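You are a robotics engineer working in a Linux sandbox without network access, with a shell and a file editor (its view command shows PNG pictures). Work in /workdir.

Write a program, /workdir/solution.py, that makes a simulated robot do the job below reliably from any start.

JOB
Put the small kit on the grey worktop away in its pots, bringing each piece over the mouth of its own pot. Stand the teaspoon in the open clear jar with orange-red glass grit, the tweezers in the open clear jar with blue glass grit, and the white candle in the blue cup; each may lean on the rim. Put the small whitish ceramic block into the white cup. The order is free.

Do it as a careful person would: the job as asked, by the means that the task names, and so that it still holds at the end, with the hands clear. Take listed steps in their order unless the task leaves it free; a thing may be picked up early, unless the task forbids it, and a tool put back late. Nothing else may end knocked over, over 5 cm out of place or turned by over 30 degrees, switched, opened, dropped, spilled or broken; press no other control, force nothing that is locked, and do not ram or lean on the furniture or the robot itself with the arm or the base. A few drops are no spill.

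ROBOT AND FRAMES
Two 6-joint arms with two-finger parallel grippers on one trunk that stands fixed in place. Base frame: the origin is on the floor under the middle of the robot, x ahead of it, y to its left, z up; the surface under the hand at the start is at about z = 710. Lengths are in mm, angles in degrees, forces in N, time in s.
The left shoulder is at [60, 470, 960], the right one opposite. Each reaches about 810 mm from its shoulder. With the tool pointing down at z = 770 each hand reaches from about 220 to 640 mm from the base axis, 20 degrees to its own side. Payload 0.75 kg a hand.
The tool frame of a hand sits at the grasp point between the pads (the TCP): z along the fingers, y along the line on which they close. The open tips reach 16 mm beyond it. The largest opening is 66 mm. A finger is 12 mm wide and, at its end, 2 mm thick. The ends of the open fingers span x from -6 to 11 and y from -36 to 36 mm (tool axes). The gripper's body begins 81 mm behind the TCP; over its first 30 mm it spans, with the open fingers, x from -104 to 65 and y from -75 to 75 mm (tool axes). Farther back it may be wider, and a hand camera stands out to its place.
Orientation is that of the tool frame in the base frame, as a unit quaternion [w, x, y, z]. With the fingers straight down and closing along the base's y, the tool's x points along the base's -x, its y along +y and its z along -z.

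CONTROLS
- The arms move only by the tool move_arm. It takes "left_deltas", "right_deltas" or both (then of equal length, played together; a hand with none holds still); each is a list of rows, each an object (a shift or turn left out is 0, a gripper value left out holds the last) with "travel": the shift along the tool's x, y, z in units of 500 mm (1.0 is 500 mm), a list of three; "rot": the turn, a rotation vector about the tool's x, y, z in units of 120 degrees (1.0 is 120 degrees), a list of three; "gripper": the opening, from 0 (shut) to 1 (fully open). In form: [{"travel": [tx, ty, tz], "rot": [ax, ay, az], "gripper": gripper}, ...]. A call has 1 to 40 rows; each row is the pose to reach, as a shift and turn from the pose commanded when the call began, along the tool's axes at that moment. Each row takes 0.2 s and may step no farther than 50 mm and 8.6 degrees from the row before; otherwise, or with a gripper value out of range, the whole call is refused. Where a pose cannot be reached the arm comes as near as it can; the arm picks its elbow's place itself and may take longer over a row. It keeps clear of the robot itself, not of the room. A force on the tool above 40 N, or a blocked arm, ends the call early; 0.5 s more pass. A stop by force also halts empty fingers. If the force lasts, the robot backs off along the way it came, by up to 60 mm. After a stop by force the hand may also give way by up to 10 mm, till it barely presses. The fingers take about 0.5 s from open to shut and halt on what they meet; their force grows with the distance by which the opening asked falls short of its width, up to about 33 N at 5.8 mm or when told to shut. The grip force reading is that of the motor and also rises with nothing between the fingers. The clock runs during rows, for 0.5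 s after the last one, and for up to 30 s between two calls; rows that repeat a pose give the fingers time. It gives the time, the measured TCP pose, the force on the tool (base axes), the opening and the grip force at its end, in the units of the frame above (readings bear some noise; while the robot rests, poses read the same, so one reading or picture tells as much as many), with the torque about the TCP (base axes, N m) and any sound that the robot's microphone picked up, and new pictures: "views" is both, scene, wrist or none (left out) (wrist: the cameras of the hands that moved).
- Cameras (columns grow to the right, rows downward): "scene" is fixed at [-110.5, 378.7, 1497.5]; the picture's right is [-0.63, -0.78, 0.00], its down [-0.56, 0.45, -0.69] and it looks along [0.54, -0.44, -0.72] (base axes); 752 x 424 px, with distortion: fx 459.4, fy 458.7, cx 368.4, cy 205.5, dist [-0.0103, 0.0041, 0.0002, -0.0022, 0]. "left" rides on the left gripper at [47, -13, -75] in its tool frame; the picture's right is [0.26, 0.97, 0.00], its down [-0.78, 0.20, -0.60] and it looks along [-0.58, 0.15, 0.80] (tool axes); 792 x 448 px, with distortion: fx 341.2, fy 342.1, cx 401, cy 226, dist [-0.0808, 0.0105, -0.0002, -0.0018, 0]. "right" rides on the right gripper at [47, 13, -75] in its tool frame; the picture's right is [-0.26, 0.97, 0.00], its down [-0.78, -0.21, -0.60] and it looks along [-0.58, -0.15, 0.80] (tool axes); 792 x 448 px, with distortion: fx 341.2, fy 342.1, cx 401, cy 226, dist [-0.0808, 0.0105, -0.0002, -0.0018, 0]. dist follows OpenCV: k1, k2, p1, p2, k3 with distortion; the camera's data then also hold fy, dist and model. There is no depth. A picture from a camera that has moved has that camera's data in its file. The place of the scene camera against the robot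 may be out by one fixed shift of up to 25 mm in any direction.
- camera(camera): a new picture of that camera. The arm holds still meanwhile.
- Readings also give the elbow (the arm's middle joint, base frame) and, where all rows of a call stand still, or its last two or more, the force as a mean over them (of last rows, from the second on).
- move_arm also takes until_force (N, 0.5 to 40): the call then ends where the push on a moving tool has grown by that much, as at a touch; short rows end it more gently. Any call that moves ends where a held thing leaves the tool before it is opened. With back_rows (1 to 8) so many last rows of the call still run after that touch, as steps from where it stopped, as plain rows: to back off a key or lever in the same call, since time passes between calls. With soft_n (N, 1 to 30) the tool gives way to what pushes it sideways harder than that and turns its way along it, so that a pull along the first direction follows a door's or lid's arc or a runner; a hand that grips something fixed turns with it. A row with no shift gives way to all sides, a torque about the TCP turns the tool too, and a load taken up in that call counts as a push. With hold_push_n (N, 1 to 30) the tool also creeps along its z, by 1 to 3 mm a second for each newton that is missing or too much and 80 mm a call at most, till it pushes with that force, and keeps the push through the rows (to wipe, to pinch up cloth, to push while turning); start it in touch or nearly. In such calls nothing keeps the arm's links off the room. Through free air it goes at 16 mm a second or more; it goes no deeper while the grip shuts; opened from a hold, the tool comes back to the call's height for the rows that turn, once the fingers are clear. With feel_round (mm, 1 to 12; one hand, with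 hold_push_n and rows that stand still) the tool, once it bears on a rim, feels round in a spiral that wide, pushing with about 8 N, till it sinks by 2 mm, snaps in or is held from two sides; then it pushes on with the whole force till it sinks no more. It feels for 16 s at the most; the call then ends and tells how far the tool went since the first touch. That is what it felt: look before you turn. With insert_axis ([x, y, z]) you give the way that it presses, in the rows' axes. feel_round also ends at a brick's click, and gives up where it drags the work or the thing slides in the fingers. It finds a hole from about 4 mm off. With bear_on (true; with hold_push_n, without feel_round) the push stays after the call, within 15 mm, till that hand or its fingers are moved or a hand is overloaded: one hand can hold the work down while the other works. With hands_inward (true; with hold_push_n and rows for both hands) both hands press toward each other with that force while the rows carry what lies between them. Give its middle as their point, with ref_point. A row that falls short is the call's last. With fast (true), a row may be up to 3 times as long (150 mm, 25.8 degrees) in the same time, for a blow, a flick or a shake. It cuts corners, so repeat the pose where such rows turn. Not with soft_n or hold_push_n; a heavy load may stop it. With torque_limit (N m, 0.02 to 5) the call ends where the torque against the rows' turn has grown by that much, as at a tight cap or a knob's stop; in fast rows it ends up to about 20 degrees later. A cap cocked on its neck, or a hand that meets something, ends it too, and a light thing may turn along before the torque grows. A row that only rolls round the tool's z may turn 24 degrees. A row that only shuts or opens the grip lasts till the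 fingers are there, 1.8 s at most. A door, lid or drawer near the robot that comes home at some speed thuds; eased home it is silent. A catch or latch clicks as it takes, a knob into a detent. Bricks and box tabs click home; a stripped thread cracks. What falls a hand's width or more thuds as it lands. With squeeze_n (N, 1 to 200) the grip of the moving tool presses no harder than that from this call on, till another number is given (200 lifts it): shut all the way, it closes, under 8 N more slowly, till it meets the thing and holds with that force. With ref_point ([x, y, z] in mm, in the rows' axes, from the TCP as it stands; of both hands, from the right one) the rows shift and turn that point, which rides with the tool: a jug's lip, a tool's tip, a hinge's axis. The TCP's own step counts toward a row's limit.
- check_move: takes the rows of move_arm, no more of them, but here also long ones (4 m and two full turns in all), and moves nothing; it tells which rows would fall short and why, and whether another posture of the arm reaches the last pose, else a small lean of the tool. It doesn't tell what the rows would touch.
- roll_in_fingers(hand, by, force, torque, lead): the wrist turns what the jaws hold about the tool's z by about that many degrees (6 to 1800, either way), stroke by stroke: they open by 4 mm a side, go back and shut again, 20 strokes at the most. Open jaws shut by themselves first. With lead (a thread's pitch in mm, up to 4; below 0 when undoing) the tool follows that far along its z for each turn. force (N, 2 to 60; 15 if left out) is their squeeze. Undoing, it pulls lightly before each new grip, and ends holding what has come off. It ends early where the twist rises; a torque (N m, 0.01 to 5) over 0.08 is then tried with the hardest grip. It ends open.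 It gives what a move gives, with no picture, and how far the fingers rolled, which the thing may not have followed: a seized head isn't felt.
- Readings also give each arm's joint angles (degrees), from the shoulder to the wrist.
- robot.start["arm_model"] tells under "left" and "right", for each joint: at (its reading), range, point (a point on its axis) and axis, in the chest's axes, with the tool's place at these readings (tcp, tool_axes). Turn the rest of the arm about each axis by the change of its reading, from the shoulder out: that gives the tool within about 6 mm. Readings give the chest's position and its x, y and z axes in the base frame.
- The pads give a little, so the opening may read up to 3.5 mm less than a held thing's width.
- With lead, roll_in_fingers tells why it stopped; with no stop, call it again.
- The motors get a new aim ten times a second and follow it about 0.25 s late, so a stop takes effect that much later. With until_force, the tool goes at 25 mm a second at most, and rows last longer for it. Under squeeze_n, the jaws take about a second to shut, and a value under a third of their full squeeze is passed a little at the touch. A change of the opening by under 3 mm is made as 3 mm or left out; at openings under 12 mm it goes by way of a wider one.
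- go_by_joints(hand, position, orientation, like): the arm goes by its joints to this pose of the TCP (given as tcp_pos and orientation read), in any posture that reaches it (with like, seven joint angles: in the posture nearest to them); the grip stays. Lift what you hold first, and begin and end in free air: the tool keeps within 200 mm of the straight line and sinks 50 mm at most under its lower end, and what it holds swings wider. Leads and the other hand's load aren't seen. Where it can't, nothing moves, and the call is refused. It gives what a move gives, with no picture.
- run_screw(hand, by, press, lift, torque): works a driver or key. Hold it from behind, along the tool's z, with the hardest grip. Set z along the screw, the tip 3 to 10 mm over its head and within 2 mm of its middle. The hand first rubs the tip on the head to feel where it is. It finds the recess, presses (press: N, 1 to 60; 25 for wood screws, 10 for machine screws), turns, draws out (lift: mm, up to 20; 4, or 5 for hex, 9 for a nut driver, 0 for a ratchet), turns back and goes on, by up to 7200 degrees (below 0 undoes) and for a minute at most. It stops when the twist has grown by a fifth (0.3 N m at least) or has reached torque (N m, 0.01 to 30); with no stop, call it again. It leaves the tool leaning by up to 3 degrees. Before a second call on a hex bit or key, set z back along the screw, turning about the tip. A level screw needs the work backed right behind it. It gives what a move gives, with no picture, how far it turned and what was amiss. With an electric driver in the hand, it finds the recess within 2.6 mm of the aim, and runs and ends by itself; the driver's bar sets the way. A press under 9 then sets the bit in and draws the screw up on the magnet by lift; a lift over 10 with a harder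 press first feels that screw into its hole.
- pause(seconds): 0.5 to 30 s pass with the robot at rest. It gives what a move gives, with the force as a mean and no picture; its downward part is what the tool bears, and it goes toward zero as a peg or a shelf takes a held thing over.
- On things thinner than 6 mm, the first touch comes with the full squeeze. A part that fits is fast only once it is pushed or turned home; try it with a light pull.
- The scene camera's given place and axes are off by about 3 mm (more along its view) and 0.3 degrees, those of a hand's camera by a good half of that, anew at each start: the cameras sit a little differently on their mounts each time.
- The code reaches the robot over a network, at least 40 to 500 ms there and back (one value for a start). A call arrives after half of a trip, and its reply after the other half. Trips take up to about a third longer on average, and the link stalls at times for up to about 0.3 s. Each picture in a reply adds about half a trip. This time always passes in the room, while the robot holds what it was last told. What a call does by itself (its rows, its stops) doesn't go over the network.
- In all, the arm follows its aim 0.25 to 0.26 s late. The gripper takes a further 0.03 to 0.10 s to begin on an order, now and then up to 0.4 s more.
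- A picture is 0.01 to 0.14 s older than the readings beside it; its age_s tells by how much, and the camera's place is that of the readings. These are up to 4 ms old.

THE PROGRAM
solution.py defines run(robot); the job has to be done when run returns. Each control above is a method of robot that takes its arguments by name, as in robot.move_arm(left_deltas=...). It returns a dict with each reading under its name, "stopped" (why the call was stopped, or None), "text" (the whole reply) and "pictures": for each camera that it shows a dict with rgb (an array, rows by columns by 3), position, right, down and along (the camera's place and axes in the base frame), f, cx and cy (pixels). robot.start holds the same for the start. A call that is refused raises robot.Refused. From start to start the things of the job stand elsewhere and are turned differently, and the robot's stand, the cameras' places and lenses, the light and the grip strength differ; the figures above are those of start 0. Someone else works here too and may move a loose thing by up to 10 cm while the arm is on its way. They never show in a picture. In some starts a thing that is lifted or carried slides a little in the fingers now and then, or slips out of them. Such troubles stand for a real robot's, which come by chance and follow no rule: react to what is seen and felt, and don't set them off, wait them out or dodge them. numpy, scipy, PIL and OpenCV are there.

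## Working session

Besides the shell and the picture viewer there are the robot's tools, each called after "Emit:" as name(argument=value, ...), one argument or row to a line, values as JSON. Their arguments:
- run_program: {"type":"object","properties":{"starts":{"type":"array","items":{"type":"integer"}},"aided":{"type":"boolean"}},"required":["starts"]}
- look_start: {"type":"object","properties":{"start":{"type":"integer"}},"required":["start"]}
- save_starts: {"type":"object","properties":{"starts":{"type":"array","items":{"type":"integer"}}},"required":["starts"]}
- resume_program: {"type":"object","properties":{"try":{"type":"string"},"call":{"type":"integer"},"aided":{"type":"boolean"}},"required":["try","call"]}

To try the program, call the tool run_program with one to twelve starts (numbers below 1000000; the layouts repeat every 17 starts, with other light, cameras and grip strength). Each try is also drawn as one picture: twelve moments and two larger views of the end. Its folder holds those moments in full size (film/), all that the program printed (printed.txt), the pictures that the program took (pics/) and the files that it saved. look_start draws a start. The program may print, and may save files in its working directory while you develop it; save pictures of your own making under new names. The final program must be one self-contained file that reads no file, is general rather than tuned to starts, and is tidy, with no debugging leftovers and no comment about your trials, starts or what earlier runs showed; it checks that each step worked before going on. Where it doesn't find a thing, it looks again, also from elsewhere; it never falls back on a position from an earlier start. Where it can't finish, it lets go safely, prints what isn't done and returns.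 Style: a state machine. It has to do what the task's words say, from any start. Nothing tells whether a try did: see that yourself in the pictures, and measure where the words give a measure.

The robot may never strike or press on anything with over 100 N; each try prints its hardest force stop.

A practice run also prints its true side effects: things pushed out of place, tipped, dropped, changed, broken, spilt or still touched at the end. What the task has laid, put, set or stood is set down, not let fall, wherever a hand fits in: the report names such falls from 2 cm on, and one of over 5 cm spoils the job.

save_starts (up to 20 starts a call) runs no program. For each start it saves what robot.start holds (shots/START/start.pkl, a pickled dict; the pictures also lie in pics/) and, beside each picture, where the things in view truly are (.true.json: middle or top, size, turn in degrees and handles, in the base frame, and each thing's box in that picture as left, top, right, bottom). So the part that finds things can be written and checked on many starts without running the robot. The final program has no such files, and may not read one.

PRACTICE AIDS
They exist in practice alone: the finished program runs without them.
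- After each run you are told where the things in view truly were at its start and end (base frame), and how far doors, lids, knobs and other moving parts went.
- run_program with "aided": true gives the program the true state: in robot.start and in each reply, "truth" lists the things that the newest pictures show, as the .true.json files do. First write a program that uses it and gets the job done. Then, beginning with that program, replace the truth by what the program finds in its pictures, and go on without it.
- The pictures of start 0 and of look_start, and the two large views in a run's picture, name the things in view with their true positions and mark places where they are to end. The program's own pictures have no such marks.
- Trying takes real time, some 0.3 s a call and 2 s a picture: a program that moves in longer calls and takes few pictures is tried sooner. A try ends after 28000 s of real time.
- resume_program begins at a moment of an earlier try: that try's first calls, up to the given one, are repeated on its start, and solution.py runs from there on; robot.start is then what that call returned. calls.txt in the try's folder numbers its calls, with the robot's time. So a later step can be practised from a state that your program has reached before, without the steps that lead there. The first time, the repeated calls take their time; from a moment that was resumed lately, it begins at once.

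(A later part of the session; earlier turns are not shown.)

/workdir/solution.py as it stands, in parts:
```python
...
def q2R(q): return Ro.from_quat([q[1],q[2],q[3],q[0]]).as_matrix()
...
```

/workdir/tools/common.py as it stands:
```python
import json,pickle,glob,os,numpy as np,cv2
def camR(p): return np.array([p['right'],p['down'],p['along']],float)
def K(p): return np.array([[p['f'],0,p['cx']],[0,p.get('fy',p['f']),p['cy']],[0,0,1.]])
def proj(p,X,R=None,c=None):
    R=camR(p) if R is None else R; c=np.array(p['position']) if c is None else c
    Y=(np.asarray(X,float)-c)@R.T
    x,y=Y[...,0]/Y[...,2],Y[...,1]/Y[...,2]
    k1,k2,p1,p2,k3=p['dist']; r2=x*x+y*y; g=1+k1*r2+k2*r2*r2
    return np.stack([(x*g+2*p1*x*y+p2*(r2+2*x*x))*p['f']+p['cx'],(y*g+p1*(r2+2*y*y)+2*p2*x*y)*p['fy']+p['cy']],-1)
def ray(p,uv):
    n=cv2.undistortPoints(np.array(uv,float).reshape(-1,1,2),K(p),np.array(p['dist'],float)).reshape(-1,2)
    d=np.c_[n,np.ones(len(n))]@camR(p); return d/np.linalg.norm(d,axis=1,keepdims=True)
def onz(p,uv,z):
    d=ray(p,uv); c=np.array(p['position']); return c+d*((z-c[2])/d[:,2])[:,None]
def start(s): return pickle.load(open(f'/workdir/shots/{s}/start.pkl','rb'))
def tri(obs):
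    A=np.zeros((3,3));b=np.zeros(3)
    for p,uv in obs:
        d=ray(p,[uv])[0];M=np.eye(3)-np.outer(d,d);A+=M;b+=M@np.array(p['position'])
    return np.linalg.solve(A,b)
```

Emit:
run_program(
  starts=[0,1,3],
  aided=true,
)

```text
start 0: the program ran to its end; ended at 79 s after 69 calls; force stops 0; side effects: none; picture: runs/003_start0/film.png
truly, at the start (base frame, mm): teaspoon middle [320.0, -46.0, 717.0], turned -102.0 degrees; jar use orange top [486.0, -21.0, 714.0], turned -41.0 degrees; tweezers middle [394.0, 130.0, 711.0], turned -108.0 degrees; jar use blue top [535.0, 119.0, 714.0], turned 84.0 degrees; spare candle middle [353.0, 330.0, 719.0], turned -90.0 degrees; cup top [514.0, 292.0, 714.0], turned 98.0 degrees; tall kiln post middle [416.0, -239.0, 735.0], turned -169.0 degrees; mixing cup middle [533.0, -159.0, 738.0], turned 73.0 degrees; frit jar middle [486.0, -21.0, 767.0], turned -41.0 degrees; frit stock jar middle [699.0, 310.0, 1065.0], turned -84.0 degrees; frit stock jar middle [704.0, 229.0, 1065.0], turned -82.0 degrees; jar lid middle [700.0, 239.0, 968.0], turned -109.0 degrees; jar lid middle [699.0, 310.0, 1117.0], turned -84.0 degrees; jar lid middle [701.0, 318.0, 968.0], turned -98.0 degrees; frit stock jar middle [693.0, 154.0, 1065.0], turned -104.0 degrees; jar lid middle [704.0, 229.0, 1117.0], turned -82.0 degrees
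truly, at the end (base frame, mm): teaspoon middle [320.0, -46.0, 717.0], turned -102.0 degrees; jar use orange top [486.0, -21.0, 714.0], turned -41.0 degrees; tweezers middle [394.0, 130.0, 711.0], turned -108.0 degrees; jar use blue top [535.0, 119.0, 714.0], turned 84.0 degrees; spare candle middle [353.0, 330.0, 719.0], turned -90.0 degrees; tall kiln post middle [416.0, -239.0, 735.0], turned -169.0 degrees; mixing cup middle [533.0, -159.0, 738.0], turned 73.0 degrees; mixing cup middle [514.0, 292.0, 738.0], turned 98.0 degrees; tweezers arm middle [390.0, 118.0, 715.0], turned to -0.0 degrees (shut 0.0, open 4.0); jar lid middle [701.0, -407.0, 1012.0], turned -92.0 degrees; frit stock jar middle [701.0, 397.0, 1065.0], turned -89.0 degrees; jar lid middle [693.0, -293.0, 1012.0], turned -86.0 degrees; jar lid middle [705.0, 404.0, 968.0], turned -104.0 degrees; powder stock jar middle [693.0, -293.0, 960.0], turned -86.0 degrees; jar lid middle [701.0, 318.0, 968.0], turned -98.0 degrees; powder stock jar middle [701.0, -407.0, 960.0], turned -92.0 degrees
truly, parts that move: tweezers arm turns from 0 (shut) to 4 (open) degrees: -0 at the start, -0 to -0 on the way, -0 at the end
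 980, -10, 10, 0) [60.8, 31.9, 0.0, 60.8, -7.4, 82.3, 51.1] None
left (380, 420, 950, -30, 5, 0) [8.0, -3.6, 0.0, 117.7, 2.0, 63.2, -22.8] None
left (400, 250, 900, 30, 10, 0) [37.2, 13.2, 0.0, 105.9, -10.5, 58.6, 72.5] None
left (400, 100, 900, -50, 15, 0) [47.0, 24.0, 0.0, 90.3, 0.6, 52.3, -2.9] None
left (380, 200, 1050, 0, 0, 0) [40.2, 13.8, 0.0, 77.7, 0.2, 91.1, 39.9] None
left (420, 250, 900, -30, 50, 0) [32.4, 4.7, 0.0, 136.5, 9.7, -9.1, -8.2] None
left (400, 0, 900, -40, 45, 0) [58.3, 27.4, 0.0, 95.7, -41.6, 19.3, 53.3] None
left (420, 250, 900, -30, 50, 180) [32.3, 4.8, 0.0, 136.5, 9.0, -9.4, 172.4] None
left (420, 100, 900, -45, 60, 180) [46.3, 17.6, 0.0, 122.5, 5.7, -18.5, 175.3] None
left (420, 330, 900, 0, 60, 180) [37.1, 5.2, 0.0, 144.8, 57.9, -37.6, 149.2] None
left (400, 200, 920, -20, 30, 90) [43.5, 5.4, 0.0, 117.8, -22.1, 31.5, -49.8] None
left (400, 200, 920, -20, 30, -90) [43.7, 5.5, 0.0, 117.5, -22.1, 32.1, 129.7] None
left (380, 250, 960, 0, 0, 0) [34.7, 8.2, 0.0, 100.0, -0.3, 72.4, 34.6] None
left (300, 380, 1000, 0, 0, 0) [20.8, -16.7, 0.0, 120.1, 0.0, 77.5, 20.6] None
right (380, -250, 960, 0, 0, 0) [34.3, 8.1, 0.0, 99.9, 0.1, 73.0, 34.4] None
right (380, -330, 930, 0, 10, 0) [26.4, 0.2, 0.0, 118.2, -5.2, 54.9, 29.1] None
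right (380, -120, 950, -20, 10, 0) [49.4, 19.1, 0.0, 86.8, -5.2, 66.3, 31.2] None
right (340, -20, 980, -10, 10, 0) [60.9, 31.8, 0.0, 60.9, -7.7, 82.2, 51.2] None
right (380, -420, 950, -30, 5, 0) [8.0, -3.6, 0.0, 117.9, 1.9, 63.0, -22.8] None
right (400, -250, 900, 30, 10, 0) [37.3, 13.2, 0.0, 105.7, -10.5, 58.8, 72.4] None
right (400, -100, 900, -50, 15, 0) [47.1, 23.8, 0.0, 90.2, 0.5, 52.2, -2.6] None
right (380, -200, 1050, 0, 0, 0) [40.2, 14.0, 0.0, 77.5, 0.2, 91.4, 39.8] None
right (420, -250, 900, -30, 50, 0) [32.4, 4.7, 0.0, 136.6, 9.5, -9.0, -7.9] None
right (400, 0, 900, -40, 45, 0) [58.3, 27.3, 0.0, 95.4, -40.7, 19.7, 52.4] None
right (420, -250, 900, -30, 50, 180) [32.4, 4.8, 0.0, 136.6, 9.5, -9.2, 171.6] None
right (420, -100, 900, -45, 60, 180) [46.3, 17.6, 0.0, 122.6, 5.7, -19.1, 175.2] None
right (420, -330, 900, 0, 60, 180) [36.8, 5.1, 0.0, 145.1, 56.6, -37.4, 150.3] None
right (400, -200, 920, -20, 30, 90) [43.6, 5.4, 0.0, 117.6, -22.5, 31.9, -49.4] None
right (400, -200, 920, -20, 30, -90) [43.7, 5.5, 0.0, 117.5, -22.5, 32.0, 130.2] None
right (380, -250, 960, 0, 0, 0) [34.8, 8.3, 0.0, 99.8, -0.3, 72.5, 35.1] None
right (300, -380, 1000, 0, 0, 0) [20.9, -16.5, 0.0, 120.3, -0.2, 77.5, 21.1] None

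start 1: the program ran to its end; ended at 68 s after 69 calls; force stops 0; side effects: none; picture: runs/003_start1/film.png
truly, at the start (base frame, mm): teaspoon middle [352.0, -229.0, 717.0], turned -101.0 degrees; jar use orange top [478.0, -43.0, 714.0], turned 106.0 degrees; tweezers middle [477.0, 353.0, 711.0], turned 81.0 degrees; jar use blue top [462.0, 92.0, 714.0], turned 93.0 degrees; spare candle middle [353.0, 280.0, 719.0], turned -90.0 degrees; cup top [512.0, 207.0, 714.0], turned 129.0 degrees; tall kiln post middle [515.0, -339.0, 735.0], turned -6.0 degrees; mixing cup middle [490.0, -208.0, 738.0], turned 45.0 degrees; frit jar middle [462.0, 92.0, 767.0], turned 93.0 degrees; mixing cup middle [512.0, 207.0, 738.0], turned 129.0 degrees; frit jar middle [478.0, -43.0, 767.0], turned 106.0 degrees; jar lid middle [700.0, 189.0, 968.0], turned -109.0 degrees; jar lid middle [701.0, 268.0, 968.0], turned -98.0 degrees; frit stock jar middle [699.0, 260.0, 1065.0], turned -84.0 degrees; tweezers arm middle [479.0, 365.0, 715.0], turned to -0.0 degrees (shut 0.0, open 4.0); frit stock jar middle [700.0, 189.0, 916.0], turned -109.0 degrees
truly, at the end (base frame, mm): teaspoon middle [352.0, -229.0, 717.0], turned -101.0 degrees; jar use orange top [478.0, -43.0, 714.0], turned 106.0 degrees; tweezers middle [477.0, 353.0, 711.0], turned 81.0 degrees; spare candle middle [353.0, 280.0, 719.0], turned -90.0 degrees; cup top [512.0, 207.0, 714.0], turned 129.0 degrees; tall kiln post middle [515.0, -339.0, 735.0], turned -6.0 degrees; mixing cup middle [490.0, -208.0, 738.0], turned 45.0 degrees; tweezers arm middle [479.0, 365.0, 715.0], turned to -0.0 degrees (shut 0.0, open 4.0); mixing cup middle [512.0, 207.0, 738.0], turned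 129.0 degrees; jar lid middle [693.0, -343.0, 1012.0], turned -86.0 degrees; powder stock jar middle [693.0, -343.0, 960.0], turned -86.0 degrees; frit jar middle [462.0, 92.0, 767.0], turned 93.0 degrees; frit stock jar middle [701.0, 347.0, 1065.0], turned -89.0 degrees; jar lid middle [705.0, 354.0, 968.0], turned -104.0 degrees; jar lid middle [701.0, 443.0, 968.0], turned -101.0 degrees; frit stock jar middle [700.0, 434.0, 1065.0], turned -91.0 degrees
truly, parts that move: tweezers arm turns from 0 (shut) to 4 (open) degrees: -0 at the start, -0 to -0 on the way, -0 at the end
-10, 10, 0) [60.8, 31.6, 0.0, 61.2, -7.5, 81.9, 51.4] None
left (380, 420, 950, -30, 5, 0) [7.8, -3.5, 0.0, 117.6, 2.2, 63.3, -23.3] None
left (400, 250, 900, 30, 10, 0) [37.2, 13.2, 0.0, 106.0, -10.6, 58.7, 72.4] None
left (400, 100, 900, -50, 15, 0) [47.1, 23.8, 0.0, 90.4, 0.5, 52.1, -2.7] None
left (380, 200, 1050, 0, 0, 0) [40.3, 13.8, 0.0, 78.0, 0.0, 90.9, 40.0] None
left (420, 250, 900, -30, 50, 0) [32.5, 4.7, 0.0, 136.4, 11.2, -8.9, -9.5] None
left (400, 0, 900, -40, 45, 0) [58.3, 27.2, 0.0, 95.8, -42.1, 19.2, 53.6] None
left (420, 250, 900, -30, 50, 180) [32.4, 4.8, 0.0, 136.5, 11.1, -9.1, 170.3] None
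left (420, 100, 900, -45, 60, 180) [46.2, 17.6, 0.0, 122.7, 4.7, -19.1, 176.1] None
left (420, 330, 900, 0, 60, 180) [36.9, 5.2, 0.0, 144.9, 57.2, -37.4, 149.6] None
left (400, 200, 920, -20, 30, 90) [43.5, 5.4, 0.0, 117.8, -21.9, 31.5, -50.1] None
left (400, 200, 920, -20, 30, -90) [43.7, 5.5, 0.0, 117.5, -22.2, 31.9, 129.7] None
left (380, 250, 960, 0, 0, 0) [34.7, 8.4, 0.0, 99.7, -0.3, 72.7, 34.8] None
left (300, 380, 1000, 0, 0, 0) [20.9, -16.3, 0.0, 120.1, -0.3, 77.6, 20.9] None
right (380, -250, 960, 0, 0, 0) [34.3, 8.2, 0.0, 100.0, -0.1, 73.3, 34.3] None
right (380, -330, 930, 0, 10, 0) [26.5, 0.2, 0.0, 118.1, -5.4, 55.0, 29.5] None
right (380, -120, 950, -20, 10, 0) [49.6, 19.0, 0.0, 87.2, -5.4, 66.1, 31.6] None
right (340, -20, 980, -10, 10, 0) [60.9, 31.8, 0.0, 60.9, -7.6, 82.1, 51.3] None
right (380, -420, 950, -30, 5, 0) [7.9, -3.5, 0.0, 117.7, 1.8, 63.2, -23.0] None
right (400, -250, 900, 30, 10, 0) [37.1, 13.2, 0.0, 106.1, -10.5, 58.4, 72.2] None
right (400, -100, 900, -50, 15, 0) [47.1, 23.9, 0.0, 90.3, 0.6, 52.4, -2.8] None
right (380, -200, 1050, 0, 0, 0) [40.4, 14.0, 0.0, 77.8, 0.0, 91.2, 39.7] None
right (420, -250, 900, -30, 50, 0) [32.5, 4.7, 0.0, 136.4, 11.9, -9.0, -10.4] None
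right (400, 0, 900, -40, 45, 0) [58.3, 27.3, 0.0, 95.9, -41.9, 19.0, 53.5] None
right (420, -250, 900, -30, 50, 180) [32.5, 4.7, 0.0, 136.7, 10.4, -9.8, 170.9] None
right (420, -100, 900, -45, 60, 180) [46.4, 17.6, 0.0, 122.7, 5.5, -18.9, 175.6] None
right (420, -330, 900, 0, 60, 180) [36.8, 5.0, 0.0, 145.0, 56.9, -37.3, 149.7] None
right (400, -200, 920, -20, 30, 90) [43.7, 5.4, 0.0, 117.9, -22.4, 31.6, -49.5] None
right (400, -200, 920, -20, 30, -90) [43.8, 5.5, 0.0, 117.6, -22.6, 31.8, 130.3] None
right (380, -250, 960, 0, 0, 0) [34.6, 8.4, 0.0, 99.8, -0.1, 72.6, 34.6] None
right (300, -380, 1000, 0, 0, 0) [20.8, -16.5, 0.0, 120.1, 0.1, 77.6, 20.7] None

start 3: the program ran to its end; ended at 101 s after 69 calls; force stops 0; side effects: none; picture: runs/003_start3/film.png
truly, at the start (base frame, mm): teaspoon middle [328.0, 30.0, 717.0], turned -161.0 degrees; jar use orange top [540.0, 41.0, 714.0], turned 122.0 degrees; tweezers middle [382.0, 141.0, 711.0], turned -33.0 degrees; jar use blue top [513.0, 214.0, 714.0], turned 46.0 degrees; spare candle middle [353.0, 380.0, 719.0], turned -90.0 degrees; cup top [518.0, 388.0, 714.0], turned -25.0 degrees; tall kiln post middle [471.0, -221.0, 735.0], turned 23.0 degrees; mixing cup middle [502.0, -130.0, 738.0], turned 144.0 degrees; frit jar middle [513.0, 214.0, 767.0], turned 46.0 degrees; mixing cup middle [518.0, 388.0, 738.0], turned -25.0 degrees; frit jar middle [540.0, 41.0, 767.0], turned 122.0 degrees; jar lid middle [700.0, 289.0, 968.0], turned -109.0 degrees; frit stock jar middle [699.0, 360.0, 1065.0], turned -84.0 degrees; jar lid middle [701.0, 368.0, 968.0], turned -98.0 degrees; frit stock jar middle [704.0, 279.0, 1065.0], turned -82.0 degrees; tweezers arm middle [392.0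, 135.0, 715.0], turned to -0.0 degrees (shut 0.0, open 4.0)
truly, at the end (base frame, mm): teaspoon middle [328.0, 30.0, 717.0], turned -161.0 degrees; jar use orange top [540.0, 41.0, 714.0], turned 122.0 degrees; tweezers middle [382.0, 141.0, 711.0], turned -33.0 degrees; jar use blue top [513.0, 214.0, 714.0], turned 46.0 degrees; spare candle middle [353.0, 380.0, 719.0], turned -90.0 degrees; tall kiln post middle [471.0, -221.0, 735.0], turned 23.0 degrees; mixing cup middle [502.0, -130.0, 738.0], turned 144.0 degrees; mixing cup middle [518.0, 388.0, 738.0], turned -25.0 degrees; frit jar middle [513.0, 214.0, 767.0], turned 46.0 degrees; tweezers arm middle [392.0, 135.0, 715.0], turned to -0.0 degrees (shut 0.0, open 4.0); frit stock jar middle [699.0, 360.0, 1065.0], turned -84.0 degrees; jar lid middle [701.0, 368.0, 968.0], turned -98.0 degrees; powder stock jar middle [701.0, -357.0, 960.0], turned -92.0 degrees; frit stock jar middle [701.0, 447.0, 1065.0], turned -89.0 degrees; powder stock jar middle [701.0, -444.0, 960.0], turned -94.0 degrees; jar lid middle [700.0, 289.0, 968.0], turned -109.0 degrees
truly, parts that move: tweezers arm turns from 0 (shut) to 4 (open) degrees: -0 at the start, -0 to -0 on the way, -0 at the end
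0, -10, 10, 0) [60.9, 31.7, 0.0, 61.1, -7.6, 81.9, 51.3] None
left (380, 420, 950, -30, 5, 0) [8.0, -3.7, 0.0, 117.8, 1.9, 63.0, -22.8] None
left (400, 250, 900, 30, 10, 0) [37.2, 13.0, 0.0, 106.2, -10.5, 58.3, 72.3] None
left (400, 100, 900, -50, 15, 0) [46.9, 23.9, 0.0, 90.4, 1.0, 52.3, -3.5] None
left (380, 200, 1050, 0, 0, 0) [40.4, 13.9, 0.0, 77.7, -0.1, 91.2, 39.7] None
left (420, 250, 900, -30, 50, 0) [32.6, 4.6, 0.0, 136.4, 12.3, -9.0, -10.6] None
left (400, 0, 900, -40, 45, 0) [58.3, 27.2, 0.0, 95.7, -41.6, 19.3, 53.3] None
left (420, 250, 900, -30, 50, 180) [32.5, 4.8, 0.0, 136.6, 10.5, -9.5, 170.9] None
left (420, 100, 900, -45, 60, 180) [46.4, 17.6, 0.0, 122.6, 6.2, -18.5, 175.1] None
left (420, 330, 900, 0, 60, 180) [36.9, 5.1, 0.0, 145.0, 56.8, -37.6, 150.0] None
left (400, 200, 920, -20, 30, 90) [43.6, 5.5, 0.0, 117.7, -22.1, 31.9, -49.6] None
left (400, 200, 920, -20, 30, -90) [43.8, 5.6, 0.0, 117.6, -22.2, 31.9, 129.4] None
left (380, 250, 960, 0, 0, 0) [34.6, 8.4, 0.0, 99.8, -0.1, 72.7, 34.6] None
left (300, 380, 1000, 0, 0, 0) [20.8, -16.5, 0.0, 120.0, 0.0, 77.7, 20.7] None
right (380, -250, 960, 0, 0, 0) [34.3, 8.2, 0.0, 99.9, -0.1, 73.2, 34.1] None
right (380, -330, 930, 0, 10, 0) [26.2, 0.3, 0.0, 118.3, -5.1, 54.8, 29.1] None
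right (380, -120, 950, -20, 10, 0) [49.4, 19.1, 0.0, 86.9, -5.4, 66.2, 31.3] None
right (340, -20, 980, -10, 10, 0) [60.9, 31.5, 0.0, 61.2, -7.6, 81.7, 51.3] None
right (380, -420, 950, -30, 5, 0) [8.0, -3.6, 0.0, 118.0, 1.7, 63.0, -22.7] None
right (400, -250, 900, 30, 10, 0) [37.3, 13.3, 0.0, 105.7, -10.7, 58.8, 72.5] None
right (400, -100, 900, -50, 15, 0) [46.9, 23.9, 0.0, 90.2, 1.1, 52.2, -3.5] None
right (380, -200, 1050, 0, 0, 0) [40.2, 14.1, 0.0, 77.3, 0.2, 91.4, 39.6] None
right (420, -250, 900, -30, 50, 0) [32.4, 4.7, 0.0, 136.6, 10.9, -9.2, -9.3] None
right (400, 0, 900, -40, 45, 0) [58.4, 27.3, 0.0, 95.6, -42.1, 19.2, 54.0] None
right (420, -250, 900, -30, 50, 180) [32.3, 4.8, 0.0, 136.7, 9.4, -9.5, 172.0] None
right (420, -100, 900, -45, 60, 180) [46.4, 17.7, 0.0, 122.4, 5.8, -18.7, 168.7] None
right (420, -330, 900, 0, 60, 180) [37.0, 5.4, 0.0, 145.1, 56.8, -37.9, 150.2] None
right (400, -200, 920, -20, 30, 90) [43.7, 5.4, 0.0, 117.6, -22.7, 31.8, -49.2] None
right (400, -200, 920, -20, 30, -90) [43.8, 5.5, 0.0, 117.5, -22.8, 31.9, 130.5] None
right (380, -250, 960, 0, 0, 0) [34.6, 8.3, 0.0, 99.7, 0.0, 72.6, 34.6] None
right (300, -380, 1000, 0, 0, 0) [20.6, -16.4, 0.0, 120.2, 0.2, 77.6, 20.6] None
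```

```bash
cd /workdir; cat > tools/sfm.py <<'E'
from common import *; from kin import *
from scipy.optimize import least_squares
from scipy.sparse import lil_matrix
import sys
def load(run):
    log=pickle.load(open(f'/workdir/runs/{run}/log.pkl','rb')); V=[]; last=log[0][2]
    for h in('left','right'): V.append(dict(h=h,p=last['pictures'][h],r=last))
    for name,k,r in log[1:]:
        if name!='camera': last=r
        else: V.append(dict(h=k['camera'],p=r['pictures'][k['camera']],r=last))
    for v in V:
        h=v['h']; v['q']=np.array(v['r'][h+'_joint angles'])[J]; v['tcp']=np.array(v['r'][h+'_tcp_pos']); v['Rt']=q2R(v['r'][h+'_orientation'])
    return log,V
def feats(V):
    sift=cv2.SIFT_create(1500,contrastThreshold=0.02)
    masks={}
    for h in('left','right'):
        m=np.median([v['p']['rgb'].max(2) for v in V if v['h']==h],0)
        masks[h]=cv2.erode((m>60).astype(np.uint8),np.ones((9,9)))
    for v in V:
        g=cv2.cvtColor(v['p']['rgb'],cv2.COLOR_RGB2GRAY)
        k,d=sift.detectAndCompute(g,masks[v['h']]); v['uv']=np.array([a.pt for a in k])-0.25; v['d']=d
        v['n']=cv2.undistortPoints(v['uv'].reshape(-1,1,2),K(v['p']),np.array(v['p']['dist'])).reshape(-1,2)
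        v['ray']=ray(v['p'],v['uv'])
def tracks(V):
    par={}
    def find(a):
        while par.setdefault(a,a)!=a: a=par[a]
        return a
    bf=cv2.BFMatcher()
    for i in range(len(V)):
        for j in range(i):
            a,b=V[i],V[j]
            m=[x for x,y in bf.knnMatch(a['d'],b['d'],k=2) if x.distance<0.7*y.distance]
            if len(m)<12: continue
            ia=np.array([x.queryIdx for x in m]); ib=np.array([x.trainIdx for x in m])
            bl=np.array(a['p']['position'])-b['p']['position']
            # both rays near each other at the shelf depth
            ca,cb=np.array(a['p']['position']),np.array(b['p']['position'])
            def hit(c,d):
                t=np.minimum(np.where(d[:,0]>0.05,(690-c[0])/np.maximum(d[:,0],.05),1e4),np.where(d[:,2]<-.05,(710-c[2])/np.minimum(d[:,2],-.05),1e4)); return c+d*t[:,None],t
            (Pa,ta),(Pb,tb)=hit(ca,a['ray'][ia]),hit(cb,b['ray'][ib])
            ok=np.linalg.norm(Pa-Pb,axis=1)<30+0.15*np.minimum(ta,700)
            if ok.sum()<12: continue
            ia,ib=ia[ok],ib[ok]
            E,inl=cv2.findEssentialMat(a['n'][ia],b['n'][ib],np.eye(3),cv2.RANSAC,0.999,1.0/341)
            if inl is None or inl.sum()<12: continue
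            for x,y in zip(ia[inl.ravel()>0],ib[inl.ravel()>0]): par[find((i,x))]=find((j,y))
    T={}
    for a in list(par): T.setdefault(find(a),[]).append(a)
    return [t for t in T.values() if len(t)>=3 and len({i for i,_ in t})==len(t)]
def solve(V,T):
    vi=np.array([i for t in T for i,_ in t]); ti=np.array([k for k,t in enumerate(T) for _ in t]); n=np.array([V[i]['n'][f] for t in T for i,f in t])
    R0=np.array([Ro.from_matrix(camR(v['p'])).as_matrix() for v in V]); c0=np.array([v['p']['position'] for v in V]); tcp=np.array([v['tcp'] for v in V])
    X=[]
    for t in T:
        i,f=t[0]; c=c0[i]; d=V[i]['ray'][f]
        s=min((690-c[0])/max(d[0],.05),(710-c[2])/min(d[2],-.05),1200); X.append(c+d*s)
    X=np.array(X); N=len(V); x=np.zeros((N,6))
    def res(x,X):
        dR=Ro.from_rotvec(np.radians(x[:,:3])).as_matrix()
        R=R0@dR.transpose(0,2,1); c=tcp+x[:,3:]+np.einsum('nij,nj->ni',dR,c0-tcp)
        Y=np.einsum('nij,nj->ni',R[vi],X[ti]-c[vi]); return (Y[:,:2]/np.maximum(Y[:,2:],20)-n)*341
    pw=np.tile(np.r_[[1/5.]*3,[1/8.]*3],N)*0.5
    for it in range(40):
        r=res(x,X); sc=max(0.6,30*0.75**it); w=1/(1+(r**2).sum(1)/sc**2)
        Jc=np.stack([(res(x+1e-3*np.eye(6)[k],X)-r)/1e-3 for k in range(6)],2); Jp=np.stack([(res(x,X+1e-2*np.eye(3)[k])-r)/1e-2 for k in range(3)],2)
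        U=np.zeros((N,6,6));np.add.at(U,vi,np.einsum('n,nij,nik->njk',w,Jc,Jc)); gc=np.zeros((N,6));np.add.at(gc,vi,np.einsum('n,nij,ni->nj',w,Jc,r))
        Vv=np.zeros((len(T),3,3))+1e-4*np.eye(3);np.add.at(Vv,ti,np.einsum('n,nij,nik->njk',w,Jp,Jp)); gp=np.zeros((len(T),3));np.add.at(gp,ti,np.einsum('n,nij,ni->nj',w,Jp,r))
        W=np.zeros((len(T),N,6,3)); W[ti,vi]=np.einsum('n,nij,nik->njk',w,Jc,Jp); W=W.reshape(len(T),N*6,3)
        Vi=np.linalg.inv(Vv); WV=W@Vi
        import scipy.linalg as sl
        S=sl.block_diag(*U)+np.diag(pw**2)-WV.transpose(1,0,2).reshape(N*6,-1)@W.transpose(1,0,2).reshape(N*6,-1).T
        g=gc.ravel()+pw**2*x.ravel()-np.einsum('tij,tj->i',WV,gp)
        dx=-np.linalg.solve(S,g); dX=-np.einsum('tij,tj->ti',Vi,gp+np.einsum('tij,i->tj',W,dx))
        x+=dx.reshape(N,6); X+=np.clip(dX,-50,50)
    r=res(x,X); e=np.linalg.norm(r,axis=1)
    cnt=np.bincount(vi[e<1.5],minlength=N)
    return x,X,cnt,np.median(e)
if __name__=='__main__':
    np.set_printoptions(suppress=True,linewidth=200,precision=1)
    for run in sys.argv[1:]:
        log,V=load(run); feats(V); T=tracks(V); x,X,cnt,e=solve(V,T)
        print(run,len(T),'median err',e)
        for v,a,c in zip(V,x,cnt): v['x']=a; v['cnt']=c
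        pickle.dump([{k:v[k] for k in('h','q','tcp','Rt','x','cnt')} for v in V],open(f'/workdir/runs/{run}/sfm.pkl','wb'))
        if run==sys.argv[1]:
          for h in('left','right'):
            for v in V:
                if v['h']==h: print(h[0],v['q'].round(),'rot',v['x'][:3],'tool',v['Rt'].T@v['x'][:3],'d',v['x'][3:],v['cnt'])
E
cd tools; time python3 sfm.py 003_start0 003_start1 003_start3
```

```text
003_start0 579 median err 0.21430785947386852
l [32.  5. 87.  0. 88. 32.] rot [ 2.7  0.2 -2.7] tool [-2.7  0.2  2.7] d [-0.2  4.3  1.2] 79
l [34.  8. 99.  0. 73. 34.] rot [ 2.6  0.2 -3.3] tool [-2.6  0.2  3.3] d [0.1 3.6 1.2] 164
l [ 26.   0. 118.  -5.  55.  29.] rot [ 2.9  0.7 -3.5] tool [-2.4  0.6  3.9] d [-1.5  2.7  0.1] 72
l [50. 19. 87. -5. 66. 31.] rot [ 2.8 -0.6 -3.1] tool [-2.3  0.3  3.5] d [1.5 2.5 0.3] 117
l [61. 32. 61. -7. 82. 51.] rot [ 2.6 -0.8 -2.4] tool [-2.3 -0.4  2.8] d [2.4 1.6 2.9] 72
l [  8.  -4. 118.   2.  63. -23.] rot [ 2.4  1.2 -3.6] tool [-1.3  2.3  3.7] d [-3.2  4.3 -0.5] 66
l [ 37.  13. 106. -10.  59.  72.] rot [ 3.   0.4 -3.4] tool [-2.3 -1.2  3.8] d [-0.7  0.2  0.4] 57
l [47. 24. 90.  1. 52. -3.] rot [ 2.6 -0.7 -3.5] tool [-1.4  1.5  3.9] d [ 0.7  2.2 -2.2] 84
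l [40. 14. 78.  0. 91. 40.] rot [ 2.6  0.  -2.7] tool [-2.7 -0.   2.6] d [1.2 3.5 1.9] 89
l [ 32.   5. 136.  10.  -9.  -8.] rot [ 3.2 -0.1 -3.9] tool [1.  1.5 4.7] d [-5.1 -4.8 -7. ] 66
l [ 58.  27.  96. -42.  19.  53.] rot [ 3.1 -2.2 -2.1] tool [-1.3  0.3  4.2] d [ 1.4 -1.5 -1.1] 37
l [ 32.   5. 136.   9.  -9. 172.] rot [ 3.3  0.2 -4. ] tool [-1.2 -1.8  4.7] d [-4.3 -8.  -5.5] 57
l [ 46.  18. 122.   6. -18. 175.] rot [ 3.  -1.2 -3.4] tool [-1.3 -1.2  4.4] d [-6.7 -8.  -7.2] 30
l [ 37.   5. 145.  58. -38. 149.] rot [ 2.1  1.3 -4.6] tool [-2.8 -1.2  4.2] d [ -0.8 -16.8  -3.9] 57
l [ 44.   5. 118. -22.  32. -50.] rot [ 3.3 -0.5 -3.2] tool [0.6 1.3 4.4] d [ 2.8  1.1 -0.5] 116
l [ 44.   6. 118. -22.  32. 130.] rot [ 3.8 -0.6 -3. ] tool [-0.7 -1.9  4.4] d [-0.7 -2.5 -1.6] 77
l [ 35.   8. 100.  -0.  72.  35.] rot [ 2.6  0.3 -3.4] tool [-2.6  0.3  3.4] d [0.4 3.3 0.8] 167
l [ 21. -17. 120.   0.  78.  21.] rot [ 2.7  0.8 -3.2] tool [-2.8  0.8  3.1] d [-0.7  4.   1.8] 45
r [54. 26. 63.  0. 91. 54.] rot [ 1.3 -1.4 -1.1] tool [-1.3 -1.4  1.1] d [ 2.8  3.7 -0.6] 32
r [ 34.   8. 100.   0.  73.  34.] rot [ 0.7 -1.7 -0.8] tool [-0.7 -1.7  0.8] d [ 4.6 -0.1 -0.9] 88
r [ 26.   0. 118.  -5.  55.  29.] rot [ 0.8 -1.6 -0.5] tool [-0.7 -1.6  0.6] d [ 4.5 -1.1  0.7] 60
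r [49. 19. 87. -5. 66. 31.] rot [ 1.5 -1.2 -0.5] tool [-0.9 -1.7  0.7] d [1.6 2.7 0.1] 34
r [61. 32. 61. -8. 82. 51.] rot [ 1.8 -1.1 -0.6] tool [-1.4 -1.4  0.9] d [0.7 4.7 0.3] 42
r [  8.  -4. 118.   2.  63. -23.] rot [-0.2 -1.8 -0.9] tool [ 1.1 -1.4  0.8] d [ 4.6 -3.  -0.3] 35
r [ 37.  13. 106. -10.  59.  72.] rot [ 1.2 -1.6 -0.2] tool [-1.8 -0.8  0.6] d [2.4 0.5 0. ] 47
r [47. 24. 90.  0. 52. -3.] rot [ 1.4 -1.  -0.8] tool [ 0.  -1.7  0.8] d [0.9 1.8 1. ] 23
r [40. 14. 78.  0. 91. 40.] rot [ 0.8 -1.8 -1. ] tool [-0.8 -1.8  1.1] d [ 5.5  2.1 -2.1] 44
r [ 32.   5. 137.  10.  -9.  -8.] rot [ 1.8 -0.9  0.1] tool [-0.8 -1.6  0.8] d [-2.   0.2  6.1] 46
r [ 58.  27.  95. -41.  20.  52.] rot [2.1 1.6 2. ] tool [-3.3 -0.1  0.4] d [-10.1   2.4   4.2] 39
r [ 32.   5. 137.  10.  -9. 172.] rot [ 1.9 -2.2  0.3] tool [0.6 2.9 0.2] d [-2.8  2.1 -2.5] 9
r [ 46.  18. 123.   6. -19. 175.] rot [ 1.8 -0.4  0. ] tool [0.5 1.6 0.9] d [-4.5 -1.9  4. ] 13
r [ 37.   5. 145.  57. -37. 150.] rot [ 0.  -1.6 -0.6] tool [-0.6  1.6  0.3] d [ -0.9 -10.4   5.1] 39
r [ 44.   5. 118. -22.  32. -49.] rot [ 1.8 -0.2  0.5] tool [ 0.8 -1.6  0.3] d [-2.8  3.6  2.9] 43
r [ 44.   6. 118. -22.  32. 130.] rot [ 2.  -0.6  0.3] tool [-1.2  1.6  0.5] d [-0.8  2.9  2.5] 44
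r [ 35.   8. 100.  -0.  72.  35.] rot [ 0.7 -1.6 -0.8] tool [-0.8 -1.6  0.8] d [ 4.8 -0.2 -0.6] 98
r [ 21. -16. 120.  -0.  78.  21.] rot [ 0.1 -2.1 -1. ] tool [-0.2 -2.1  1. ] d [ 5.  -1.8 -1. ] 43
003_start1 541 median err 0.2178329033365205
003_start3 560 median err 0.2097352305093424
real	0m16.331s
user	0m25.154s
sys	0m1.108s
```

```bash
cd /workdir/tools; cat > /tmp/a.py <<'E'
import sys; sys.path.insert(0,'/workdir/tools')
from common import *; from kin import *
from scipy.optimize import least_squares
np.set_printoptions(suppress=True,linewidth=200,precision=2)
def grav(k,q):
    p,R,P,A=k.fk(q,True)
    ms=[(0.8,(P[1]+P[2])/2,1),(0.75,P[2]*.55+P[4]*.45,2),(0.9,P[4]+R[:,2]*85,4)]
    return np.array([sum(np.cross(c-P[j],[0,0,-9.81e-3*m])@A[j] for m,c,l in ms if l>=j or (l==4 and j<=5)) for j in range(6)])
for run in ['003_start0','003_start1','003_start3']:
    V=[v for v in pickle.load(open(f'/workdir/runs/{run}/sfm.pkl','rb')) if v['cnt']>=20]
    S=pickle.load(open(f'/workdir/runs/{run}/log.pkl','rb'))[0][2]; kin={h:Kin(S,h) for h in('left','right')}
    for v in V: v['J']=kin[v['h']].jac(v['q']); v['g']=grav(kin[v['h']],v['q'])
    def cols(v,kind):
        Jm=v['J'].copy(); Jm[3:]*=180/np.pi; Jm=np.vstack([Jm[3:],Jm[:3]])
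        sk=lambda p: -np.array([[0,-p[2],p[1]],[p[2],0,-p[0]],[-p[1],p[0],0]])*np.pi/180
        c=[]
        if 'j' in kind: c.append(Jm)
        if 'f' in kind: c.append((Jm*v['g'])[:,[1,2,4]])
        if 't' in kind: c.append(np.block([[v['Rt'],np.zeros((3,3))],[np.zeros((3,3)),v['Rt']]]))
        if 'b' in kind: c.append(np.block([[np.eye(3),np.zeros((3,3))],[sk(v['tcp']-[400,0,800]),np.eye(3)]]))
        if 'r' in kind: c.append(np.vstack([np.eye(3),np.zeros((3,3))]))
        if 'R' in kind: c.append(np.vstack([Jm[:3],np.zeros((3,6))]))
        if 'T' in kind: c.append(np.vstack([np.zeros((3,3)),np.eye(3)]))
        c=np.hstack(c); z=np.zeros_like(c)
        G=np.block([[np.eye(3),np.zeros((3,3)),np.zeros((3,1))],[sk(v['tcp']-[400,0,800]),np.eye(3),(v['tcp']-[400,0,800])[:,None]/100]])
        return np.hstack([c,z,G] if v['h']=='left' else [z,c,G])
    for kind in ['j','jf','jt','jb','jr','jR','jrt','jftb']:
        w=np.tile([4,4,4,1,1,1.],len(V))
        A=np.vstack([cols(v,kind) for v in V])*w[:,None]; b=np.concatenate([v['x'] for v in V])*w
        ww=np.ones(len(b))
        for _ in range(10):
            x=np.linalg.solve(A.T@(A*ww[:,None])+0.01*np.eye(A.shape[1]),A.T@(b*ww)); r=(A@x-b); ww=1/(1+r**2/4)
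        r=(r/w).reshape(-1,6)
        print(run,kind,'mad',np.median(abs(r),0)*1.48, x if kind in('j','jf') else '')
E
python3 /tmp/a.py
```

```text
003_start0 j mad [0.14 0.16 0.1  0.84 0.95 0.75] [ 0.55  0.56 -0.96 -2.62  1.81 -2.38  0.5  -0.76  1.5  -0.6  -3.12  1.95 -0.27  0.59  0.42 -1.32 -2.69 -0.37  0.29]
003_start0 jf mad [0.12 0.13 0.09 0.73 0.95 0.53] [ 0.65  0.52 -0.7  -2.58  1.78 -2.35 -0.   -0.07  0.38  0.55 -1.28  2.27 -0.6  -3.1   2.05  0.06 -0.17  0.3  -0.24  0.55  0.48 -0.34 -2.12 -0.63  0.33]
003_start0 jt mad [0.1  0.14 0.07 0.41 0.62 0.49] 
003_start0 jb mad [0.08 0.15 0.09 0.63 0.91 0.64] 
003_start0 jr mad [0.2  0.17 0.07 0.71 0.81 0.6 ] 
003_start0 jR mad [0.11 0.15 0.1  0.65 0.69 0.51] 
003_start0 jrt mad [0.15 0.14 0.06 0.52 0.61 0.49] 
003_start0 jftb mad [0.05 0.11 0.08 0.47 0.41 0.39] 
003_start1 j mad [0.12 0.2  0.16 0.94 1.08 1.07] [-0.96 -0.79  0.97  2.15 -0.09 -0.95 -0.12  0.05 -0.38  1.91 -0.85 -0.26  0.13 -0.21 -0.6   0.86 -4.85 -1.31  0.16]
003_start1 jf mad [0.14 0.14 0.16 1.1  1.03 1.  ] [-0.98 -0.89  0.94  2.14 -0.09 -0.96  0.01  0.01  0.26 -0.12  0.24 -0.92  1.91 -0.94 -0.27 -0.02  0.14  0.38  0.11 -0.2  -0.62  0.68 -5.17 -1.39  0.18]
003_start1 jt mad [0.1  0.17 0.12 1.04 0.75 0.95] 
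003_start1 jb mad [0.07 0.16 0.2  0.98 1.01 0.88] 
003_start1 jr mad [0.11 0.18 0.17 1.45 0.93 1.02] 
003_start1 jR mad [0.13 0.19 0.18 1.57 0.68 0.95] 
003_start1 jrt mad [0.09 0.17 0.15 1.1  0.63 0.87] 
003_start1 jftb mad [0.07 0.13 0.13 0.51 0.6  0.85] 
003_start3 j mad [0.2  0.21 0.16 1.2  0.84 1.2 ] [-0.34 -0.76  0.06  2.09  0.59 -3.38 -1.33 -0.71 -0.31  2.72  2.97  5.05 -0.18 -1.17  0.64  5.05  3.73 -1.98 -1.28]
003_start3 jf mad [0.19 0.24 0.14 0.85 0.8  0.91] [-0.29 -1.88  0.75  2.05  0.62 -3.24  0.13 -0.11  0.27 -1.18 -0.94 -0.34  2.73  3.    5.1   0.02  0.02 -0.07 -0.23 -1.11  0.55  6.14  2.79 -2.95 -1.24]
003_start3 jt mad [0.19 0.18 0.12 0.7  0.58 1.01] 
003_start3 jb mad [0.13 0.14 0.15 0.93 0.98 0.9 ] 
003_start3 jr mad [0.12 0.15 0.11 0.78 0.79 0.84] 
003_start3 jR mad [0.12 0.22 0.17 0.74 0.88 0.78] 
003_start3 jrt mad [0.08 0.11 0.11 0.54 0.71 0.88] 
003_start3 jftb mad [0.1  0.11 0.13 0.77 0.56 0.6 ] 
```

```bash
cd /workdir/tools
cat > /tmp/a.py <<'E'
import sys; sys.path.insert(0,'/workdir/tools')
from common import *; from kin import *
import matplotlib
E
python3 /tmp/a.py 2>&1 | tail -1
cat > /tmp/a.py <<'E'
import sys; sys.path.insert(0,'/workdir/tools')
from common import *; from kin import *
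np.set_printoptions(suppress=True,linewidth=200,precision=3)
D=[]
for run in ['002_start0','003_start0','003_start1','003_start3']:
    log=pickle.load(open(f'/workdir/runs/{run}/log.pkl','rb')); S=log[0][2]; kin={h:Kin(S,h) for h in('left','right')}
    prev={h:kin[h].q0 for h in kin}
    for name,k,r in log[1:]:
        if name=='go_by_joints':
            h=k['hand']; q=np.array(r[h+'_joint angles'])[J]
            qc=kin[h].ik(np.array(k['position'],float),q2R(k['orientation']),q)
            p,R,P,A=kin[h].fk(q,True)
            lev=lambda a,j: np.cross(a,[0,0,-1])@A[j]/300
            g=[[lev(P[2]-P[1],j)*(j==1),lev(P[4]-P[2],j)*(j in(1,2)),lev(p-P[4],j)*(j>0)] for j in range(6)]
            D.append((run,h,q-qc,qc-prev[h],np.array(g))); prev[h]=qc
for j in range(6):
    d=[x for x in D if abs(x[3][j])>3]
    y=np.array([x[2][j] for x in d]); s=np.sign([x[3][j] for x in d]); g=np.array([x[4][j] for x in d])
    A=np.c_[np.ones(len(y)),g,-s,-s[:,None]*g]
    w=np.ones(len(y))
    for _ in range(10):
        c=np.linalg.solve(A.T@(A*w[:,None])+1e-3*np.eye(8),A.T@(y*w)); r=y-A@c; w=1/(1+(r/.15)**2)
    print(j,c,'mad',np.median(abs(r))*1.48,[round(float(np.mean((r*-s)[[x[0]==run and x[1]==h for x in d]])),2) for run in ['003_start0','003_start1','003_start3'] for h in('left','right')])
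E
python3 /tmp/a.py
python3 - <<'E'
import cv2,numpy as np
ims=[cv2.imread(f'/workdir/runs/002_start0/pics/{n}_left.png') for n in('029','080','083','084')]
ims=[np.clip((i/255.)**0.5*255,0,255).astype(np.uint8) for i in ims]
cv2.imwrite('/workdir/view/a.png',np.vstack([np.hstack(ims[:2]),np.hstack(ims[2:])]))
E
```

```text
ModuleNotFoundError: No module named 'matplotlib'
0 [0.012 0.    0.    0.    0.191 0.    0.    0.   ] mad 0.09316562208778685 [-0.02, -0.03, -0.0, -0.02, 0.01, -0.07]
1 [0.09  0.944 0.722 0.096 0.754 0.437 0.184 0.048] mad 0.11901642562535195 [-0.07, 0.02, 0.04, -0.01, 0.01, 0.04]
2 [ 0.114  0.     0.202  0.171  0.454  0.     0.128 -0.077] mad 0.11430484173959717 [0.02, -0.08, 0.09, 0.08, 0.07, -0.1]
3 [-0.065  0.     0.    -0.163  0.231  0.     0.     1.421] mad 0.2818213884349082 [0.29, 0.43, -0.12, -0.05, -0.0, 0.08]
4 [0.008 0.    0.    0.381 0.29  0.    0.    0.066] mad 0.19974845181813722 [0.01, -0.07, 0.04, 0.0, -0.01, -0.03]
5 [-0.052  0.     0.    -0.02   0.314  0.     0.    -0.008] mad 0.24260964912890806 [-0.0, 0.27, 0.01, -0.01, 0.05, 0.34]
```

View /workdir/view/a.png

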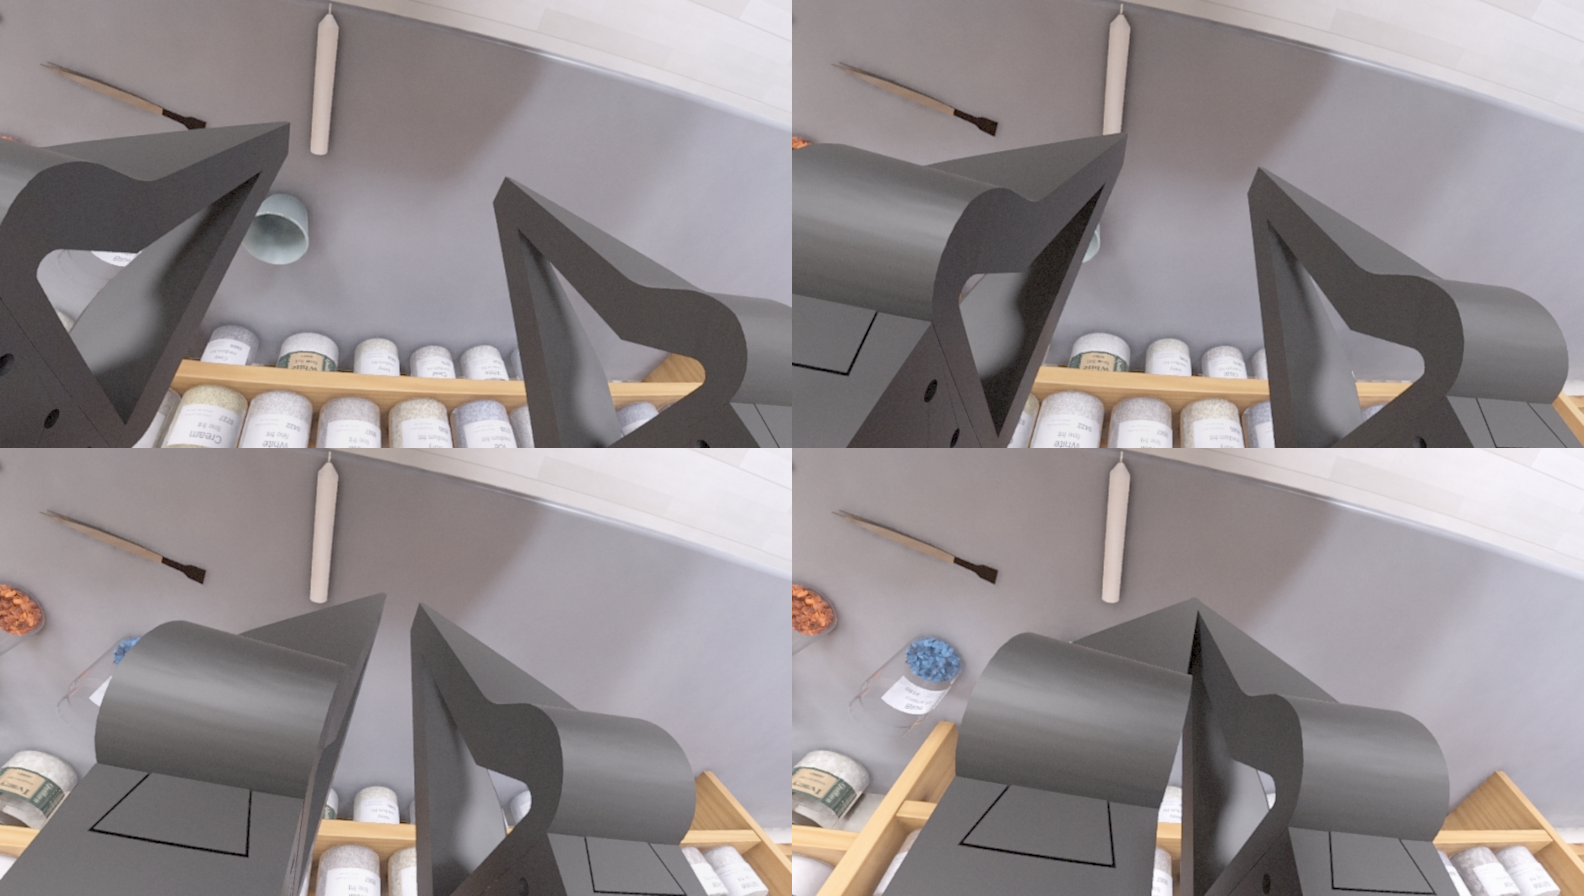

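```bash
cd /workdir/tools; cat > /tmp/a.py <<'E'
import sys; sys.path.insert(0,'/workdir/tools')
from common import *; from kin import *
np.set_printoptions(suppress=True,linewidth=200,precision=3)
S=start(0)
for h in('left','right'):
    p=S['pictures'][h]; R=q2R(S[h+'_orientation']); print(h,R.T@(p['position']-S[h+'_tcp_pos']),camR(p)@R)
p=dict(S['pictures']['left']); R=q2R(S['left_orientation']); c=R.T@(p['position']-S['left_tcp_pos'])
for k in('right','down','along'): p[k]=R.T@p[k]
def T(s,obs):
    return tri([(dict(p,position=c-np.array([0,s*w/2,0])),uv) for w,uv in obs]).round(1)
print('A tip1',T(-1,[(66,(289,123)),(40,(335,133)),(9.9,(385,146))]))
print('A tip2',T(-1,[(66,(288,153)),(40,(332,163))]))
print('B tip1',T(1,[(66,(506,178)),(40,(467,168)),(9.9,(419,155))]))
print('B tip2',T(1,[(66,(493,204)),(40,(456,195)),(9.9,(410,185))]))
print('B hole apex',T(1,[(66,(519,229)),(40,(475,219)),(9.9,(423,205))]))
print('B notch',T(1,[(66,(640,281)),(40,(575,268)),(9.9,(492,254))]))
print('B bump',T(1,[(66,(705,292)),(40,(632,274)),(9.9,(536,255))]))
print('B bump2',T(1,[(66,(746,360)),(40,(671,345)),(9.9,(562,325))]))
print('B outer bump',T(1,[(40,(775,360)),(9.9,(694,360)),(0,(657,345))]))
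print('A outer bump',T(-1,[(9.9,(180,173)),(0,(238,184))]),T(-1,[(9.9,(97,316)),(0,(168,326))]))
print('A base',T(-1,[(9.9,(248,408)),(0,(321,418))]))
print('B inner edge bottom', [ (lambda d:(c+d*((33-c[1])/d[1])).round(1))(ray(p,[uv])[0]) for uv in[(526,447),(510,320),(493,204),(506,178),(640,281),(705,292),(746,360),(730,410)]])
E
python3 /tmp/a.py
python3 - <<'E'
import cv2,numpy as np
def crop(s,x0,y0,x1,y1):
    i=cv2.imread(f'/workdir/shots/{s}/pics/000_scene.png')[y0:y1,x0:x1]
    return cv2.resize(np.clip((i/255.)**0.5*255,0,255).astype(np.uint8),(520,520),interpolation=cv2.INTER_CUBIC)
cv2.imwrite('/workdir/view/a.png',np.hstack([crop(16,270,0,480,210),crop(2,280,0,480,200),crop(3,370,0,530,160)]))
E
```

```text
left [ 46.846 -12.403 -74.437] [[ 0.256  0.967 -0.   ]
 [-0.777  0.206 -0.594]
 [-0.574  0.153  0.804]]
right [ 47.379  12.039 -75.347] [[-0.257  0.967  0.001]
 [-0.777 -0.205 -0.595]
 [-0.575 -0.154  0.804]]
A tip1 [ 6.6 -1.5 19.9]
A tip2 [-1.7 -0.6 17.6]
B tip1 [ 7.  -1.3 17.9]
B tip2 [-3.3 -1.1 18.4]
B hole apex [1.  0.6 0.5]
B notch [ 17.6   4.8 -35.1]
B bump [ 24.7   5.6 -43.4]
B bump2 [ 22.9   6.4 -52.9]
B outer bump [ 23.7  22.7 -54.3]
A outer bump [ 29.4 -22.3 -49. ] [ 23.6 -23.4 -60. ]
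A base [ 21.9 -11.5 -63.9]
B inner edge bottom [array([-21.6,  33. , -47. ]), array([-14.5,  33. , -19.1]), array([-4.5, 33. , 20.8]), array([ 5.7, 33. , 20.7]), array([ 20.7,  33. , -38.8]), array([ 27.1,  33. , -47. ]), array([ 25.5,  33. , -55.8]), array([ 20.5,  33. , -59. ])]
```

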